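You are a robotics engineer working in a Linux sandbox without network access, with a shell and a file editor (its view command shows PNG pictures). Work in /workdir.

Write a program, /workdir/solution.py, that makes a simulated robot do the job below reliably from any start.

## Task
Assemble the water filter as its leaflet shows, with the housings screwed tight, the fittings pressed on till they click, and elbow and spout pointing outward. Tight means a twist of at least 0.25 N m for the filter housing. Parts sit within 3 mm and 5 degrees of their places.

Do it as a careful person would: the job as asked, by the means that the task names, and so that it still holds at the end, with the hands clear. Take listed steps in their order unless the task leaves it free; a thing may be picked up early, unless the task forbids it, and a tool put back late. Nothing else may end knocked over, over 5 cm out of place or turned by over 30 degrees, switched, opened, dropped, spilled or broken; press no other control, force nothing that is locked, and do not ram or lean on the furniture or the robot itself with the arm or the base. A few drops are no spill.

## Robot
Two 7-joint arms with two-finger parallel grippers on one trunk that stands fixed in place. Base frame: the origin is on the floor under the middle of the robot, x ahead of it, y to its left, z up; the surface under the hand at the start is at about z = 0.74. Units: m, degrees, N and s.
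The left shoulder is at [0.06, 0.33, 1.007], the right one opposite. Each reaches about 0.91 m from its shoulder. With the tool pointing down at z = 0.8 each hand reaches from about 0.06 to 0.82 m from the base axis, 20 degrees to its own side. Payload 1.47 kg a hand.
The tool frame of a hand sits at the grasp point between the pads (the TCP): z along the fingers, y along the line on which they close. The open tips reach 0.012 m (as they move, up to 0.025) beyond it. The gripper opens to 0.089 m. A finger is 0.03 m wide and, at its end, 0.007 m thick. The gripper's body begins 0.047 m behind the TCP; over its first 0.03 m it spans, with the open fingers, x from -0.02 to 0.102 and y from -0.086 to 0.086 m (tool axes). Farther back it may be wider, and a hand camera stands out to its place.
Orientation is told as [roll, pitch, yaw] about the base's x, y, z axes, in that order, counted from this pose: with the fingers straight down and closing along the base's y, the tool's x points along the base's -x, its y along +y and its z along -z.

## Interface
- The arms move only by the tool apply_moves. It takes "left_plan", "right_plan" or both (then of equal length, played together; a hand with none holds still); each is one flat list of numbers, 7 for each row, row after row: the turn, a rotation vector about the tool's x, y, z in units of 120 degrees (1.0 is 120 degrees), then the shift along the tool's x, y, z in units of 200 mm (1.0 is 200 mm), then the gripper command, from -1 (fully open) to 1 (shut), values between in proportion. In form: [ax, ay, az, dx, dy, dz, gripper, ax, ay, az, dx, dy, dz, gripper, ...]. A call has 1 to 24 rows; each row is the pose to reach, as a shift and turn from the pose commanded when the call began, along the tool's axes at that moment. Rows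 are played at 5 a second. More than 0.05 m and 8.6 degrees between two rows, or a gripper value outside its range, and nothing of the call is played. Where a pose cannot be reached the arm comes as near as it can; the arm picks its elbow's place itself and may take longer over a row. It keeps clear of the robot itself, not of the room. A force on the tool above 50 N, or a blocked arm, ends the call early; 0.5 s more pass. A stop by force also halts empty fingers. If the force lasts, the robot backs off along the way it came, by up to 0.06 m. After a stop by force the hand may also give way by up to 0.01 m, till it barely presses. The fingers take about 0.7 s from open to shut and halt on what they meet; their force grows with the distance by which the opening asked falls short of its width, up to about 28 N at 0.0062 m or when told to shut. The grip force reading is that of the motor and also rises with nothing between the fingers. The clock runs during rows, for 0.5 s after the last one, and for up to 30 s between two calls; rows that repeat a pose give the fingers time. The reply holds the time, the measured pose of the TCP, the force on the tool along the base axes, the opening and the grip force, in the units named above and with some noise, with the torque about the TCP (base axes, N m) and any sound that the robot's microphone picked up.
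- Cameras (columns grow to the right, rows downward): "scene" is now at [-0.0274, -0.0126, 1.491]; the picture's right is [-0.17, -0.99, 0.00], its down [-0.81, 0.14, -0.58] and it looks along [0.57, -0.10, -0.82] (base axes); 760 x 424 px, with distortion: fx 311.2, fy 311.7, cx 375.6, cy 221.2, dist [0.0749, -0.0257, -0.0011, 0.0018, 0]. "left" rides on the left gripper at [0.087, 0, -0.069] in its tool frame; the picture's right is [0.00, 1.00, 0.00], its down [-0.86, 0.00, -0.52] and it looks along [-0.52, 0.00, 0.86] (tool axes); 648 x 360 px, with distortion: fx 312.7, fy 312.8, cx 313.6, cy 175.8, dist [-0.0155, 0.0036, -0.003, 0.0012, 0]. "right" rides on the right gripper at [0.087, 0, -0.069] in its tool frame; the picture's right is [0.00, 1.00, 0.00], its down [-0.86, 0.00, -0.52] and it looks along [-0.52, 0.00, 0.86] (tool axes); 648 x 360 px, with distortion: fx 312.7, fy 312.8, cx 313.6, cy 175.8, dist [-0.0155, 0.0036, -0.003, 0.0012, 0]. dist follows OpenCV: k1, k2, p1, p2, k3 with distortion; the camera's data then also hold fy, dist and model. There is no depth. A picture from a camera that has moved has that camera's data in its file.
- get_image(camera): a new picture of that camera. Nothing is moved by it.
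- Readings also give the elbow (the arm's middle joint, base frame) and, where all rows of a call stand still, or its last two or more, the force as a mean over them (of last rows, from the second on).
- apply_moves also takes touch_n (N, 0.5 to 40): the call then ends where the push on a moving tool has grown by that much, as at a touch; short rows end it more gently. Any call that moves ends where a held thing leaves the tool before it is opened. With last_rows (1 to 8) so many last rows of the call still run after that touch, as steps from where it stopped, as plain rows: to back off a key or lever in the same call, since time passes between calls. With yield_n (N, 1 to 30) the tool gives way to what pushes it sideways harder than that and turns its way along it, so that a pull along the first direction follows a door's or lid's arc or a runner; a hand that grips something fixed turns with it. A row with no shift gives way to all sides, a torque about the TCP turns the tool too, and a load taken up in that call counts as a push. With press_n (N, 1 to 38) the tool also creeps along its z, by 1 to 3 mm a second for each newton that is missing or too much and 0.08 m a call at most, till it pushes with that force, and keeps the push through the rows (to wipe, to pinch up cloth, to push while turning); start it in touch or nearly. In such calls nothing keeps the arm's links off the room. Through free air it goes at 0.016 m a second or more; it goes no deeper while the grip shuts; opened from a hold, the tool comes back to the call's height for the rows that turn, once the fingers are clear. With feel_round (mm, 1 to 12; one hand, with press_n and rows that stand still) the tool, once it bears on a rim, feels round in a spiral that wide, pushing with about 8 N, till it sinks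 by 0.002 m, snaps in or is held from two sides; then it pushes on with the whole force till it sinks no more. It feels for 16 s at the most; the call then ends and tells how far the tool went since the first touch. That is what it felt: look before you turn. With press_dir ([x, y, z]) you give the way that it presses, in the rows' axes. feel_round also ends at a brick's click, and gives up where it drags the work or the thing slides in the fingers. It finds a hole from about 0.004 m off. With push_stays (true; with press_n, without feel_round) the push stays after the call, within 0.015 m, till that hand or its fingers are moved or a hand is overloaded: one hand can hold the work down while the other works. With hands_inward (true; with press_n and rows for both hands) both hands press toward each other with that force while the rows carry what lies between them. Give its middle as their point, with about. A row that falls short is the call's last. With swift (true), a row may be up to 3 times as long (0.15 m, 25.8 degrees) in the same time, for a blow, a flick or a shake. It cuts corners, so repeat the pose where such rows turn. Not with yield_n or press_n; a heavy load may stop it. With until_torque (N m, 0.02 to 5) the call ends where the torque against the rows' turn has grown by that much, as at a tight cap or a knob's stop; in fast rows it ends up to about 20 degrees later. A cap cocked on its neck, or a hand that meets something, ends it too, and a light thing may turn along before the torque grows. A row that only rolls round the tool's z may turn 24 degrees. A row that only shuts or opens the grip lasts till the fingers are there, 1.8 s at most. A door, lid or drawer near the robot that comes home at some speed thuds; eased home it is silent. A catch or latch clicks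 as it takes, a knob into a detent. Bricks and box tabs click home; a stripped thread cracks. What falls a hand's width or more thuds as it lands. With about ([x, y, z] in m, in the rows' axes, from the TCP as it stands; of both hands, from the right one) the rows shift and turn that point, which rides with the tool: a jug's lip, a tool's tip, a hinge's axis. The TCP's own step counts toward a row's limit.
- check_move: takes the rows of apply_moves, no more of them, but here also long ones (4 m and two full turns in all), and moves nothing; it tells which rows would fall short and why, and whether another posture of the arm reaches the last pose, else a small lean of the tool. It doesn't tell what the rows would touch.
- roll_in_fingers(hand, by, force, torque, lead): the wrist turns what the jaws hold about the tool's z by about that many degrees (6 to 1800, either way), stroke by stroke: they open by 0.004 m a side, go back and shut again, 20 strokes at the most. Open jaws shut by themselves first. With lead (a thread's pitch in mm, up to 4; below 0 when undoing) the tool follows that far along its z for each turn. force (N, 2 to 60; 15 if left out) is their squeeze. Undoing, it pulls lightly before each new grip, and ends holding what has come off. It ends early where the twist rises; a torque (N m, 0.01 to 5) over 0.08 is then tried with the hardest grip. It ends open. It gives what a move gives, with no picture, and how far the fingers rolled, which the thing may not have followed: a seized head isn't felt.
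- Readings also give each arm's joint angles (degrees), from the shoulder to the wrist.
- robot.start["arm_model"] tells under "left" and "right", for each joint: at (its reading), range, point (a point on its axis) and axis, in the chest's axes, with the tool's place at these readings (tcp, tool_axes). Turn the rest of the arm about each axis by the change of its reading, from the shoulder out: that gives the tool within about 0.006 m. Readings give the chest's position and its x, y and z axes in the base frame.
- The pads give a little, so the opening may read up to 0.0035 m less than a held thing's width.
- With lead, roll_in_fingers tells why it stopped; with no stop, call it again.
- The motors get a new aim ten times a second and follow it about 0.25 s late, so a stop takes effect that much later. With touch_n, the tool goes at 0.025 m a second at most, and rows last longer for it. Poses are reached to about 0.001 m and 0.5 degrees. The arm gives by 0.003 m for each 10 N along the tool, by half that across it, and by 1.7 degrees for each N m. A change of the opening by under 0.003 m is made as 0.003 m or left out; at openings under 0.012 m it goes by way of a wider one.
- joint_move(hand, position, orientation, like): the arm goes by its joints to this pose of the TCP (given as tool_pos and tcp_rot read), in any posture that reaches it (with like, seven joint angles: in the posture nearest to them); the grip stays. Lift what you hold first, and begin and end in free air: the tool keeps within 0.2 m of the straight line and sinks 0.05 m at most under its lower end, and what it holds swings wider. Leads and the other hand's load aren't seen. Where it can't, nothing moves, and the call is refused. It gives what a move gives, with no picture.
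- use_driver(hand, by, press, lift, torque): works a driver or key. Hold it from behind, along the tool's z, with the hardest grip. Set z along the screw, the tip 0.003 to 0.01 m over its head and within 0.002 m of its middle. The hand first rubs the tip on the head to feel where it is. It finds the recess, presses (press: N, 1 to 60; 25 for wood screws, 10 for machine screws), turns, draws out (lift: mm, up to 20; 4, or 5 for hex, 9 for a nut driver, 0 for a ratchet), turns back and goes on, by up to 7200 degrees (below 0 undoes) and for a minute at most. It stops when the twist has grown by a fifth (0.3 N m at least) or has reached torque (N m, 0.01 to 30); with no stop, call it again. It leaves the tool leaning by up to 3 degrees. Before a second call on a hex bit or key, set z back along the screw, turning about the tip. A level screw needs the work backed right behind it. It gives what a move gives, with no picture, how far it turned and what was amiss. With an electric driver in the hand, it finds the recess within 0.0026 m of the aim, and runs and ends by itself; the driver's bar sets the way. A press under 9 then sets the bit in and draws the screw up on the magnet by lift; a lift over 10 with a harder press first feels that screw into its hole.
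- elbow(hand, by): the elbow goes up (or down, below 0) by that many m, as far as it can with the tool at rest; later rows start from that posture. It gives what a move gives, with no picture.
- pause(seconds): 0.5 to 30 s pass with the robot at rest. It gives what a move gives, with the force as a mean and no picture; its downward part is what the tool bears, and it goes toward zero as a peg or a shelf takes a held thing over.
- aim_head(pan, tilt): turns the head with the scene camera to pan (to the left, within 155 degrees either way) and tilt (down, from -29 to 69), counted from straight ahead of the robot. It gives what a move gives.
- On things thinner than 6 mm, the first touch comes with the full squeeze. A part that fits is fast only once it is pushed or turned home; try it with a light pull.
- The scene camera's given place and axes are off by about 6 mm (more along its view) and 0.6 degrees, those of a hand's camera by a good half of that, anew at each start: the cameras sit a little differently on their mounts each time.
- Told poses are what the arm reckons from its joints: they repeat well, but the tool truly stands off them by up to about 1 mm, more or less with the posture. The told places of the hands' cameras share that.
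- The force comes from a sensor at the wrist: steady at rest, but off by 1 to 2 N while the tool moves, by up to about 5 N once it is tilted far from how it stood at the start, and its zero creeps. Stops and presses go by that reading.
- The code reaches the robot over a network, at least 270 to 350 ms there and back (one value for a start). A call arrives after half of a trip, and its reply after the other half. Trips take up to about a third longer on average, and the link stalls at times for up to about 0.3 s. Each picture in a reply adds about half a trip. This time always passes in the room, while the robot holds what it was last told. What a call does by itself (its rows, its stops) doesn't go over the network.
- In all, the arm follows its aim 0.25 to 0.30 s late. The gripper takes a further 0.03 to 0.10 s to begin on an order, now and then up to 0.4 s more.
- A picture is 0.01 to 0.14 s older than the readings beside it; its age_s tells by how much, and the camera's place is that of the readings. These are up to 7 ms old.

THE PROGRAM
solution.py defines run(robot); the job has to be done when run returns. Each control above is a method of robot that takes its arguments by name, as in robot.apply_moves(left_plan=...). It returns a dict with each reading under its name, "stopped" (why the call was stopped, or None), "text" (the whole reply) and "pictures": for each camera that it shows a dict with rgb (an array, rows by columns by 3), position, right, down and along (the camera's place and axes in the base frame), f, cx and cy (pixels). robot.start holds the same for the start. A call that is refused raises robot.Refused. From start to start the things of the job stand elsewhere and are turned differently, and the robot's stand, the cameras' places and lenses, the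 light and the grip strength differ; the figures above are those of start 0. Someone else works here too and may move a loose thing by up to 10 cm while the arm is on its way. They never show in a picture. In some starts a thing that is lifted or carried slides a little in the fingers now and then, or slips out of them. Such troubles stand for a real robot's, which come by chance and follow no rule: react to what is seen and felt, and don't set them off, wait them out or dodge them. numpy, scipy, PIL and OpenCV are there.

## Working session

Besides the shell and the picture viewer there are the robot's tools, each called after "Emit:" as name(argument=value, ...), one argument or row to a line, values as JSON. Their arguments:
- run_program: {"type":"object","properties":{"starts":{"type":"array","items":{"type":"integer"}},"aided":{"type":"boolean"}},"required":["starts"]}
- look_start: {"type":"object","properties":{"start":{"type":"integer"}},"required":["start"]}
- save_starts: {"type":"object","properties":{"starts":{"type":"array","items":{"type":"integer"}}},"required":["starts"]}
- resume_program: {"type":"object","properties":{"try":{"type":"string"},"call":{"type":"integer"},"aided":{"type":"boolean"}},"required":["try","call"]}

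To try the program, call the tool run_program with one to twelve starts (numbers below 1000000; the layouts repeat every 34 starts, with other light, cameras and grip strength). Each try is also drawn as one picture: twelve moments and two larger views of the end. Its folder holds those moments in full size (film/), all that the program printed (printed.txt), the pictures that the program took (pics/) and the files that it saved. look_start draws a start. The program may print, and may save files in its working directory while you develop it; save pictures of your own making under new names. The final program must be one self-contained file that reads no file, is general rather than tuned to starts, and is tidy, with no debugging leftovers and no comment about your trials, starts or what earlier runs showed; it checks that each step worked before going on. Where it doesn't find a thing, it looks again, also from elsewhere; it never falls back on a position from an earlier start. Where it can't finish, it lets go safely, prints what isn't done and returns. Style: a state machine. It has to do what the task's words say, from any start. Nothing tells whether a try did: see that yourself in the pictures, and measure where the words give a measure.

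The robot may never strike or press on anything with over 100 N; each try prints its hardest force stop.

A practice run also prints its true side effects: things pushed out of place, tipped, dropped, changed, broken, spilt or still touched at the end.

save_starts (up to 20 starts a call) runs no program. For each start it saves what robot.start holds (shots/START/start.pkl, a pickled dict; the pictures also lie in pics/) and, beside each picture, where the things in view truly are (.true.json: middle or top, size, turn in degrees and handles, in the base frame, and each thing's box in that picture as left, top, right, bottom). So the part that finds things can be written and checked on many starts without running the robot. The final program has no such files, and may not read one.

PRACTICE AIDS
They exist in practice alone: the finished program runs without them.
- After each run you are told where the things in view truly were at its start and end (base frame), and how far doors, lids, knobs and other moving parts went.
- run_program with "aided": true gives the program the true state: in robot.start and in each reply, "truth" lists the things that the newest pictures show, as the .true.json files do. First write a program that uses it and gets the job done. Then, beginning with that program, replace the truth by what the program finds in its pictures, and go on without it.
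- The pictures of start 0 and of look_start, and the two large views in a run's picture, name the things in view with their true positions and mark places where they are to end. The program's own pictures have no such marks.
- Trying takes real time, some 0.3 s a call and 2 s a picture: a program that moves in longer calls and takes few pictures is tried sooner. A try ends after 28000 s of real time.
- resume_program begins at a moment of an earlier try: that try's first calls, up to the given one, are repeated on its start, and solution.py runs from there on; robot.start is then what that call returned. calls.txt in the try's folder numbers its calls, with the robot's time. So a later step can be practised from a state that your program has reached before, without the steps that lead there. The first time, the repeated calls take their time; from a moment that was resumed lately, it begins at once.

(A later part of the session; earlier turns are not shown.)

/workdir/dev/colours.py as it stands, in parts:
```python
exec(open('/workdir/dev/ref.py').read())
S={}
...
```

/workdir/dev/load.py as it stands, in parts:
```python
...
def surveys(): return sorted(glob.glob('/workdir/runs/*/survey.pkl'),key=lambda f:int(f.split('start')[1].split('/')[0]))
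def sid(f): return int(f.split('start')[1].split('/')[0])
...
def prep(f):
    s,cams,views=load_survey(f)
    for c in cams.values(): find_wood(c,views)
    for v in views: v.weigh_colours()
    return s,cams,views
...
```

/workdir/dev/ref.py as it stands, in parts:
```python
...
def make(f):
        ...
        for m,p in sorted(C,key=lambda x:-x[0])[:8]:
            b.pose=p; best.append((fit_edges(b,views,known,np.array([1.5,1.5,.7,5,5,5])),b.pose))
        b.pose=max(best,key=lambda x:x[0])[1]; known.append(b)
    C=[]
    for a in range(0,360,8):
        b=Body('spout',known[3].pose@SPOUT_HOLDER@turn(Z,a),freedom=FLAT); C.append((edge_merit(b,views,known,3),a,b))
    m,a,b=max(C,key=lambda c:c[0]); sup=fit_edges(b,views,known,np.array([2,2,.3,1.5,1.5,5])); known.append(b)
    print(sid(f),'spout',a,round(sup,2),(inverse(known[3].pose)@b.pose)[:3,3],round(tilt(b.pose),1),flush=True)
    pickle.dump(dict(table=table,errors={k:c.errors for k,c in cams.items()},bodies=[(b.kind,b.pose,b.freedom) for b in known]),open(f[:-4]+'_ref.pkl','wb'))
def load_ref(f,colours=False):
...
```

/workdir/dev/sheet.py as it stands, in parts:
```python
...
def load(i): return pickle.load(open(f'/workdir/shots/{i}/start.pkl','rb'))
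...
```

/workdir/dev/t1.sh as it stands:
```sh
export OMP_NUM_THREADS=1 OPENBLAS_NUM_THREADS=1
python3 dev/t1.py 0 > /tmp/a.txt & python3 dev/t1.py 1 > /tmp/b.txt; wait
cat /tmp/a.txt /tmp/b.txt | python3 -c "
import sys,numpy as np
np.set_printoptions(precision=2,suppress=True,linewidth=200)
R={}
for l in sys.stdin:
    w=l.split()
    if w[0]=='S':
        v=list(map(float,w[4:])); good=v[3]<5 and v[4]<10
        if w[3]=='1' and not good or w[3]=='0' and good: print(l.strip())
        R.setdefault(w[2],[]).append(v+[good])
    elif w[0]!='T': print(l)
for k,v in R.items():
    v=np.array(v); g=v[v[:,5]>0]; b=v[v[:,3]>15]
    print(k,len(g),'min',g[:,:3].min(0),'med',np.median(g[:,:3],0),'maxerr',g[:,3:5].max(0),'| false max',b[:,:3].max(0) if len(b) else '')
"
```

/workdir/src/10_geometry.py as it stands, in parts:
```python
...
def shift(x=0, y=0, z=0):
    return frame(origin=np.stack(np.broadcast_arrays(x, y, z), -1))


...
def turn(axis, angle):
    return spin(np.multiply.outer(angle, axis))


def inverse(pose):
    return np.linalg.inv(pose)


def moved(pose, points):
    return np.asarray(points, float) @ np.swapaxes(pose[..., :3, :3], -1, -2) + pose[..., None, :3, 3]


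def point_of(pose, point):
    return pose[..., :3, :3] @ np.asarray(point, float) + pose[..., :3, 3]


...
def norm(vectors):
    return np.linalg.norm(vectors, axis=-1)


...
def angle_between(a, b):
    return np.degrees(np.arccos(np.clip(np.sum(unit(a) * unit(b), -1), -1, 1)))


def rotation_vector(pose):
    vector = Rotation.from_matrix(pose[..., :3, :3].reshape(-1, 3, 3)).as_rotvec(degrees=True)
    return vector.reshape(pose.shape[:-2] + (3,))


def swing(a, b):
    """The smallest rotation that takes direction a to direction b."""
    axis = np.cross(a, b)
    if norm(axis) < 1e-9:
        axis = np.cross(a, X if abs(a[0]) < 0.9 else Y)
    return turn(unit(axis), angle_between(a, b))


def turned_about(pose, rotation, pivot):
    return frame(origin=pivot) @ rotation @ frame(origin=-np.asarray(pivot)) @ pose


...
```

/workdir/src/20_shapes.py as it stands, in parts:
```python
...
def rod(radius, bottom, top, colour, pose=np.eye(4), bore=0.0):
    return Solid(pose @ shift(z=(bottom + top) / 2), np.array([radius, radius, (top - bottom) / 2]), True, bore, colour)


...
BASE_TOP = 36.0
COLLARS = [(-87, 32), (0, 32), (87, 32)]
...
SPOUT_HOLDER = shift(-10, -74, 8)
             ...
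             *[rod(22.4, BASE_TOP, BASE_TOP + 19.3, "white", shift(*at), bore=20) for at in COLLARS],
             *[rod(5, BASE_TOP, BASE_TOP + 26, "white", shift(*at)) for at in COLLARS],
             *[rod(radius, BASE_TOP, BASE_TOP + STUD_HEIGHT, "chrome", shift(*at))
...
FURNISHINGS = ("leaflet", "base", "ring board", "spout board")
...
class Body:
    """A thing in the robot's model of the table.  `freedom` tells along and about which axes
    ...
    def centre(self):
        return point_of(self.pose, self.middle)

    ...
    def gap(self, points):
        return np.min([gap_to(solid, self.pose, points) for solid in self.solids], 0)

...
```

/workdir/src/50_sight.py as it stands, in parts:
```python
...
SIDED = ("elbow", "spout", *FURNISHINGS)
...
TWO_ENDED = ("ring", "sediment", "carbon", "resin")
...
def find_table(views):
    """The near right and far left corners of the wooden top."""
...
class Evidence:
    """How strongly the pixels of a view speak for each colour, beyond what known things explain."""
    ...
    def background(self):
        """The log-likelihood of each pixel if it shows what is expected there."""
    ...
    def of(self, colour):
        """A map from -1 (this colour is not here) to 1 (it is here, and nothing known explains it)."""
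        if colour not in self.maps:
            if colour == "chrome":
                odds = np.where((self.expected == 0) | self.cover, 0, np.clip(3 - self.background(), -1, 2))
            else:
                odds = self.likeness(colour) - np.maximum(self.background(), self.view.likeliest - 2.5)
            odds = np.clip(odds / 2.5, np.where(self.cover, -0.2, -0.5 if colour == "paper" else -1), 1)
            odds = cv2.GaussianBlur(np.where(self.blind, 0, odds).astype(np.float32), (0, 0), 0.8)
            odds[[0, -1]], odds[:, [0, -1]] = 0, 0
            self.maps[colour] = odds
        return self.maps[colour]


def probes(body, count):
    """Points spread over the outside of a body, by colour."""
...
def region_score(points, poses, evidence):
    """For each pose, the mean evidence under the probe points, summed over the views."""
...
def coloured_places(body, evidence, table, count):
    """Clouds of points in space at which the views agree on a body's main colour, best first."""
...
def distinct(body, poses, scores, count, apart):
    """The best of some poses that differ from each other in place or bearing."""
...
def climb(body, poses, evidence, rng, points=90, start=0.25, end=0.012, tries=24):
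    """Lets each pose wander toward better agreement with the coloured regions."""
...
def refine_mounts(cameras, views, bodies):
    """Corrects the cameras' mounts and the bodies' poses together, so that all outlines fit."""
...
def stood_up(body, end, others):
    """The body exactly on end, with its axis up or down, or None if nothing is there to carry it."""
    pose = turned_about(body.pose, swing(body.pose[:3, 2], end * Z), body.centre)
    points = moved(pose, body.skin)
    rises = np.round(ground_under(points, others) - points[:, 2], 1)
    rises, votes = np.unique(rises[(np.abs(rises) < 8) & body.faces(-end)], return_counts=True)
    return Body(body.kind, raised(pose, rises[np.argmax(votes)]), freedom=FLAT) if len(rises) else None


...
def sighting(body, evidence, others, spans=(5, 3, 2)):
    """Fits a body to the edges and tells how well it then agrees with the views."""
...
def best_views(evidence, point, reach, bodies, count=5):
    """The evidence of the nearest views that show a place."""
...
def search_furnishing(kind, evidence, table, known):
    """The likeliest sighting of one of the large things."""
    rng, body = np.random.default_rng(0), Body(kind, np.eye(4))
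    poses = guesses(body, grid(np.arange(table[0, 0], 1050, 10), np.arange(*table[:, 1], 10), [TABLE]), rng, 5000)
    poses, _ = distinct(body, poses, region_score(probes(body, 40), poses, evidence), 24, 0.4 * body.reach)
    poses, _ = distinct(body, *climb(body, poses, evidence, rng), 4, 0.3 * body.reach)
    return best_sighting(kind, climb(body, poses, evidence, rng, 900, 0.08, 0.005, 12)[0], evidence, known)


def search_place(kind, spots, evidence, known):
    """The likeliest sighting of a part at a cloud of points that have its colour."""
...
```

```bash
cd /workdir && python3 - <<'E'
s=open('src/50_sight.py').read()
s=s.replace('''    pose = turned_about(body.pose, swing(body.pose[:3, 2], end * Z), body.centre)
''','''    pose = turned_about(body.pose, swing(body.pose[:3, 2], end * Z), point_of(body.pose, body.solids[0].pose[:3, 3]))
''')
s=s.replace("np.clip(3 - self.background(), -1, 2)","np.clip(3 - self.background(), -0.4, 2)")
s=s.replace('''    poses, _ = distinct(body, poses, region_score(probes(body, 40), poses, evidence), 24, 0.4 * body.reach)
    poses, _ = distinct(body, *climb(body, poses, evidence, rng), 4, 0.3 * body.reach)''','''    poses, _ = distinct(body, poses, region_score(probes(body, 40), poses, evidence), 40, 0.5 * body.reach)
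    poses, _ = distinct(body, *climb(body, poses, evidence, rng), 6, 0.5 * body.reach)''')
s+='''

def search_holder(board, evidence, known):
    """The likeliest sighting of the spout standing in its holder."""
    body = Body("spout", board.pose @ SPOUT_HOLDER)
    evidence = best_views(evidence, body.centre, body.reach, [], 6)
    poses = body.pose @ turn(Z, np.arange(0, 360, 3))
    poses, _ = distinct(body, poses, region_score(probes(body, 300), poses, evidence), 5, 15)
    return max((sighting(Body("spout", pose, freedom=np.array([0.5, 0.5, 0.05, 0.3, 0.3, 1])), evidence, known)
                for pose in poses), key=lambda one: one.merit)
'''
open('src/50_sight.py','w').write(s)
s=open('src/20_shapes.py').read()
s=s.replace('''             *[rod(5, BASE_TOP, BASE_TOP + 26''','''             *[rod(17, BASE_TOP, BASE_TOP + 0.1, colour, shift(*at)) for colour, at in zip(("black", "orange"), COLLARS[1:])],
             *[rod(5, BASE_TOP, BASE_TOP + 26''')
open('src/20_shapes.py','w').write(s)
E
cat > src/55_scene.py <<'E'


# --------------------------------------------------------------------------------------------
# The model of the table
# --------------------------------------------------------------------------------------------

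# What there is, in the order in which it is best looked for, and the edge support that proves it.
STOCK = {"base": (1, 0.37), "leaflet": (1, 0.33), "spout board": (1, 0.33), "ring board": (1, 0.33),
         "ring": (3, 0.6), "plug": (3, 0.56), "resin": (1, 0.6), "sediment": (1, 0.62), "carbon": (1, 0.58),
         "spout": (1, 0.3), "housing": (3, 0.4), "knob": (1, 0.64), "gauge": (1, 0.66), "elbow": (1, 0.6)}


def convincing(found):
    return found.support > STOCK[found.body.kind][1] and found.match > (0.1 if found.body.kind == "spout" else 0.25)


class Scene:
    """Where everything is.  `mounted` holds the parts on the base, with their poses on it."""

    def __init__(self, table):
        self.table, self.bodies, self.mounted, self.hints = table, [], {}, {}

    def all_of(self, kind):
        return [body for body in self.bodies if body.kind == kind]

    def loose(self, kind):
        return [body for body in self.all_of(kind) if body not in self.mounted]

    def without(self, *bodies):
        return [body for body in self.bodies if body not in bodies]

    def missing(self):
        return [kind for kind, (count, _) in STOCK.items() if len(self.all_of(kind)) < count]

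    @property
    def base(self):
        return self.all_of("base")[0]

    def follow_base(self):
        for body, pose in self.mounted.items():
            body.pose = self.base.pose @ pose

    def forget(self, body):
        self.bodies.remove(body)
        self.mounted.pop(body, None)

    def evidence(self, views, *unknown):
        return [Evidence(view, self.table, self.without(*unknown)) for view in views]

    def sightings(self, kind, views):
        """Sightings of a thing of this kind that is not in the model yet, likeliest first."""
        evidence = self.evidence(views)
        if kind in FURNISHINGS:
            yield search_furnishing("spout board" if "board" in kind else kind, evidence, self.table, self.bodies)
            return
        if kind == "spout" and self.all_of("spout board"):
            yield search_holder(self.all_of("spout board")[0], evidence, self.bodies)
        for spots in coloured_places(Body(kind, np.eye(4)), evidence, self.table, 3):
            yield search_place(kind, spots, evidence, self.bodies)

    def find(self, kind, views):
        """Adds one more thing of a kind, if the views show it.  Otherwise notes the best hint."""
        doubtful = []
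        for found in self.sightings(kind, views):
            if convincing(found) and all(np.mean(other.gap(moved(found.body.pose, found.body.skin)) < -3) < 0.12
                                         for other in self.bodies if other.kind != "leaflet"):
                if "board" in kind and found.body.centre[1] > np.mean(self.table[:, 1]):
                    found = found._replace(body=Body("ring board", found.body.pose))
                self.bodies.append(found.body)
                self.hints.pop(kind, None)
                return True
            doubtful.append((found.match * found.support, found.body.centre))
        self.hints[kind] = [centre for worth, centre in sorted(doubtful, key=lambda one: -one[0]) if worth > 0.08]
        return False

    def take_stock(self, views, kinds=STOCK):
        """Looks for what is missing; each find explains some pixels and so helps the next."""
        tried = {}
        while todo := [kind for kind in self.missing() if kind in kinds and tried.get(kind) != len(self.bodies)]:
            kind = min(todo, key=lambda kind: kind in tried and kind not in FURNISHINGS or tried.get(kind, 0) / 100)
            if not self.find(kind, views):
                tried[kind] = len(self.bodies)
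E
cat > dev/t1.py <<'E'
exec(open('/workdir/dev/ref.py').read())
def test(f):
    t0=time.time(); s,cams,views=prep(f); scene=Scene(find_table(views))
    T=[Body(k,p) for k,p,fr in pickle.load(open(f[:-4]+'_ref.pkl','rb'))['bodies']]
    def err(b):
        x=min([x for x in T if x.kind==b.kind or x.kind[-5:]==b.kind[-5:]=='board'],key=lambda x:norm(x.pose[:3,3]-b.pose[:3,3]) if b.kind in FURNISHINGS else norm(x.centre-b.centre))
        a=angle_between(x.pose[:3,2],b.pose[:3,2])
        if b.kind in TWO_ENDED: a=min(a,180-a)
        if b.kind in SIDED: a=norm(rotation_vector(x.pose@inverse(b.pose)))
        return norm(x.pose[:3,3]-b.pose[:3,3]) if b.kind in FURNISHINGS else norm(x.centre-b.centre),a
    conv=convincing
    def spy(o):
        print('S',sid(f),o.body.kind.replace(' ','_'),int(conv(o)),'%.2f %.2f %.2f'%o[:3],'%.1f %.1f'%err(o.body)); return conv(o)
    globals()['convincing']=spy
    scene.take_stock(views,[*FURNISHINGS,*TWO_ENDED])
    refine_mounts(list(cams.values()),views,[b for b in scene.bodies if b.kind!='leaflet'])
    scene.take_stock(views)
    globals()['convincing']=conv
    if scene.missing(): print('M',sid(f),scene.missing(),scene.hints)
    print('T',sid(f),time.time()-t0,flush=True)
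    pickle.dump(dict(table=scene.table,errors={k:c.errors for k,c in cams.items()},bodies=[(b.kind,b.pose,b.freedom) for b in scene.bodies]),open(f[:-4]+'_found.pkl','wb'))
for f in surveys()[int(sys.argv[1])::2]:
    if len(sys.argv)<3 or str(sid(f)) in sys.argv[2:]: test(f)
E
sed -i 's/t1.py 0 >/t1.py 0 $@ >/; s/t1.py 1 >/t1.py 1 $@ >/' dev/t1.sh; time bash dev/t1.sh; grep -h ^T /tmp/a.txt
```

```text
S 40 housing 0 0.45 0.84 0.40 0.7 0.7
S 44 leaflet 1 0.32 0.66 0.50 9.8 0.1
S 35 leaflet 1 0.43 0.73 0.60 12.2 0.1
S 35 elbow 1 0.79 0.74 0.62 6.3 40.2
S 37 leaflet 1 0.32 0.68 0.48 14.2 0.1
S 37 elbow 1 0.47 0.41 0.64 13.4 178.0
S 39 spout 1 0.17 0.45 0.51 63.4 144.5
S 41 housing 0 0.26 0.57 0.35 0.9 1.6
S 41 housing 0 0.26 0.57 0.35 0.9 1.6
S 41 housing 0 0.21 0.47 0.37 1.4 1.1
S 41 housing 0 0.26 0.57 0.35 0.9 1.6
S 41 housing 0 0.21 0.47 0.37 1.4 1.1
S 41 housing 0 0.31 0.60 0.40 1.7 1.5
M 41 ['housing', 'elbow'] {'housing': [array([ 623.9, -429.8,  773.7]), array([ 625.5, -428.3,  775. ]), array([ 625.6, -427.7,  774.5])], 'elbow': [array([ 391.9, -145.1,  756.8]), array([891.5, 178. , 773.5]), array([420.1, -95. , 767.8])]}

M 45 ['knob', 'elbow'] {'knob': [], 'elbow': [array([ 465.8, -624.7,  759.1]), array([ 461.7, -617.5,  763.4])]}

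base 12 min [0.33 0.65 0.42] med [0.53 0.69 0.49] maxerr [1.3 0.3] | false max [0.12 0.77 0.21]
leaflet 9 min [0.24 0.61 0.42] med [0.39 0.73 0.57] maxerr [1. 0.] | false max [0.14 0.74 0.32]
spout_board 24 min [0.23 0.35 0.4 ] med [0.38 0.5  0.53] maxerr [1.3 0.3] | false max 
ring 36 min [0.86 0.81 0.7 ] med [1.16 0.92 0.84] maxerr [1.1 4.9] | false max 
resin 12 min [1.05 0.56 0.76] med [1.24 0.74 0.81] maxerr [2.3 0.7] | false max 
sediment 12 min [0.8  0.38 0.85] med [1.07 0.69 0.89] maxerr [0.8 0. ] | false max [0.84 0.93 0.54]
carbon 12 min [0.61 0.25 0.67] med [1.36 0.73 0.85] maxerr [2.1 0.3] | false max 
plug 36 min [1.21 0.35 0.7 ] med [2.99 0.92 0.79] maxerr [0.9 1.7] | false max 
spout 11 min [0.11 0.42 0.4 ] med [0.13 0.47 0.44] maxerr [1.6 1.7] | false max [0.17 0.45 0.51]
housing 42 min [0.21 0.4  0.35] med [0.64 0.71 0.54] maxerr [3.8 5.7] | false max [ 0.03 -0.08  0.31]
knob 11 min [2.33 0.59 0.79] med [2.63 0.71 0.87] maxerr [0.3 0. ] | false max [ 0.05 -0.05  0.55]
gauge 12 min [1.48 0.49 0.85] med [1.8  0.68 0.89] maxerr [0.6 0. ] | false max [0.65 0.68 0.52]
elbow 8 min [0.8  0.58 0.69] med [1.02 0.63 0.74] maxerr [0.9 2.6] | false max [0.45 0.73 0.46]
T 34 40.0083794593811
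T 36 40.95963430404663
T 38 37.99106216430664
T 40 36.262746810913086
T 42 33.55222725868225
T 44 32.92713642120361
real	3m52.669s
user	7m28.548s
sys	0m2.813s
```

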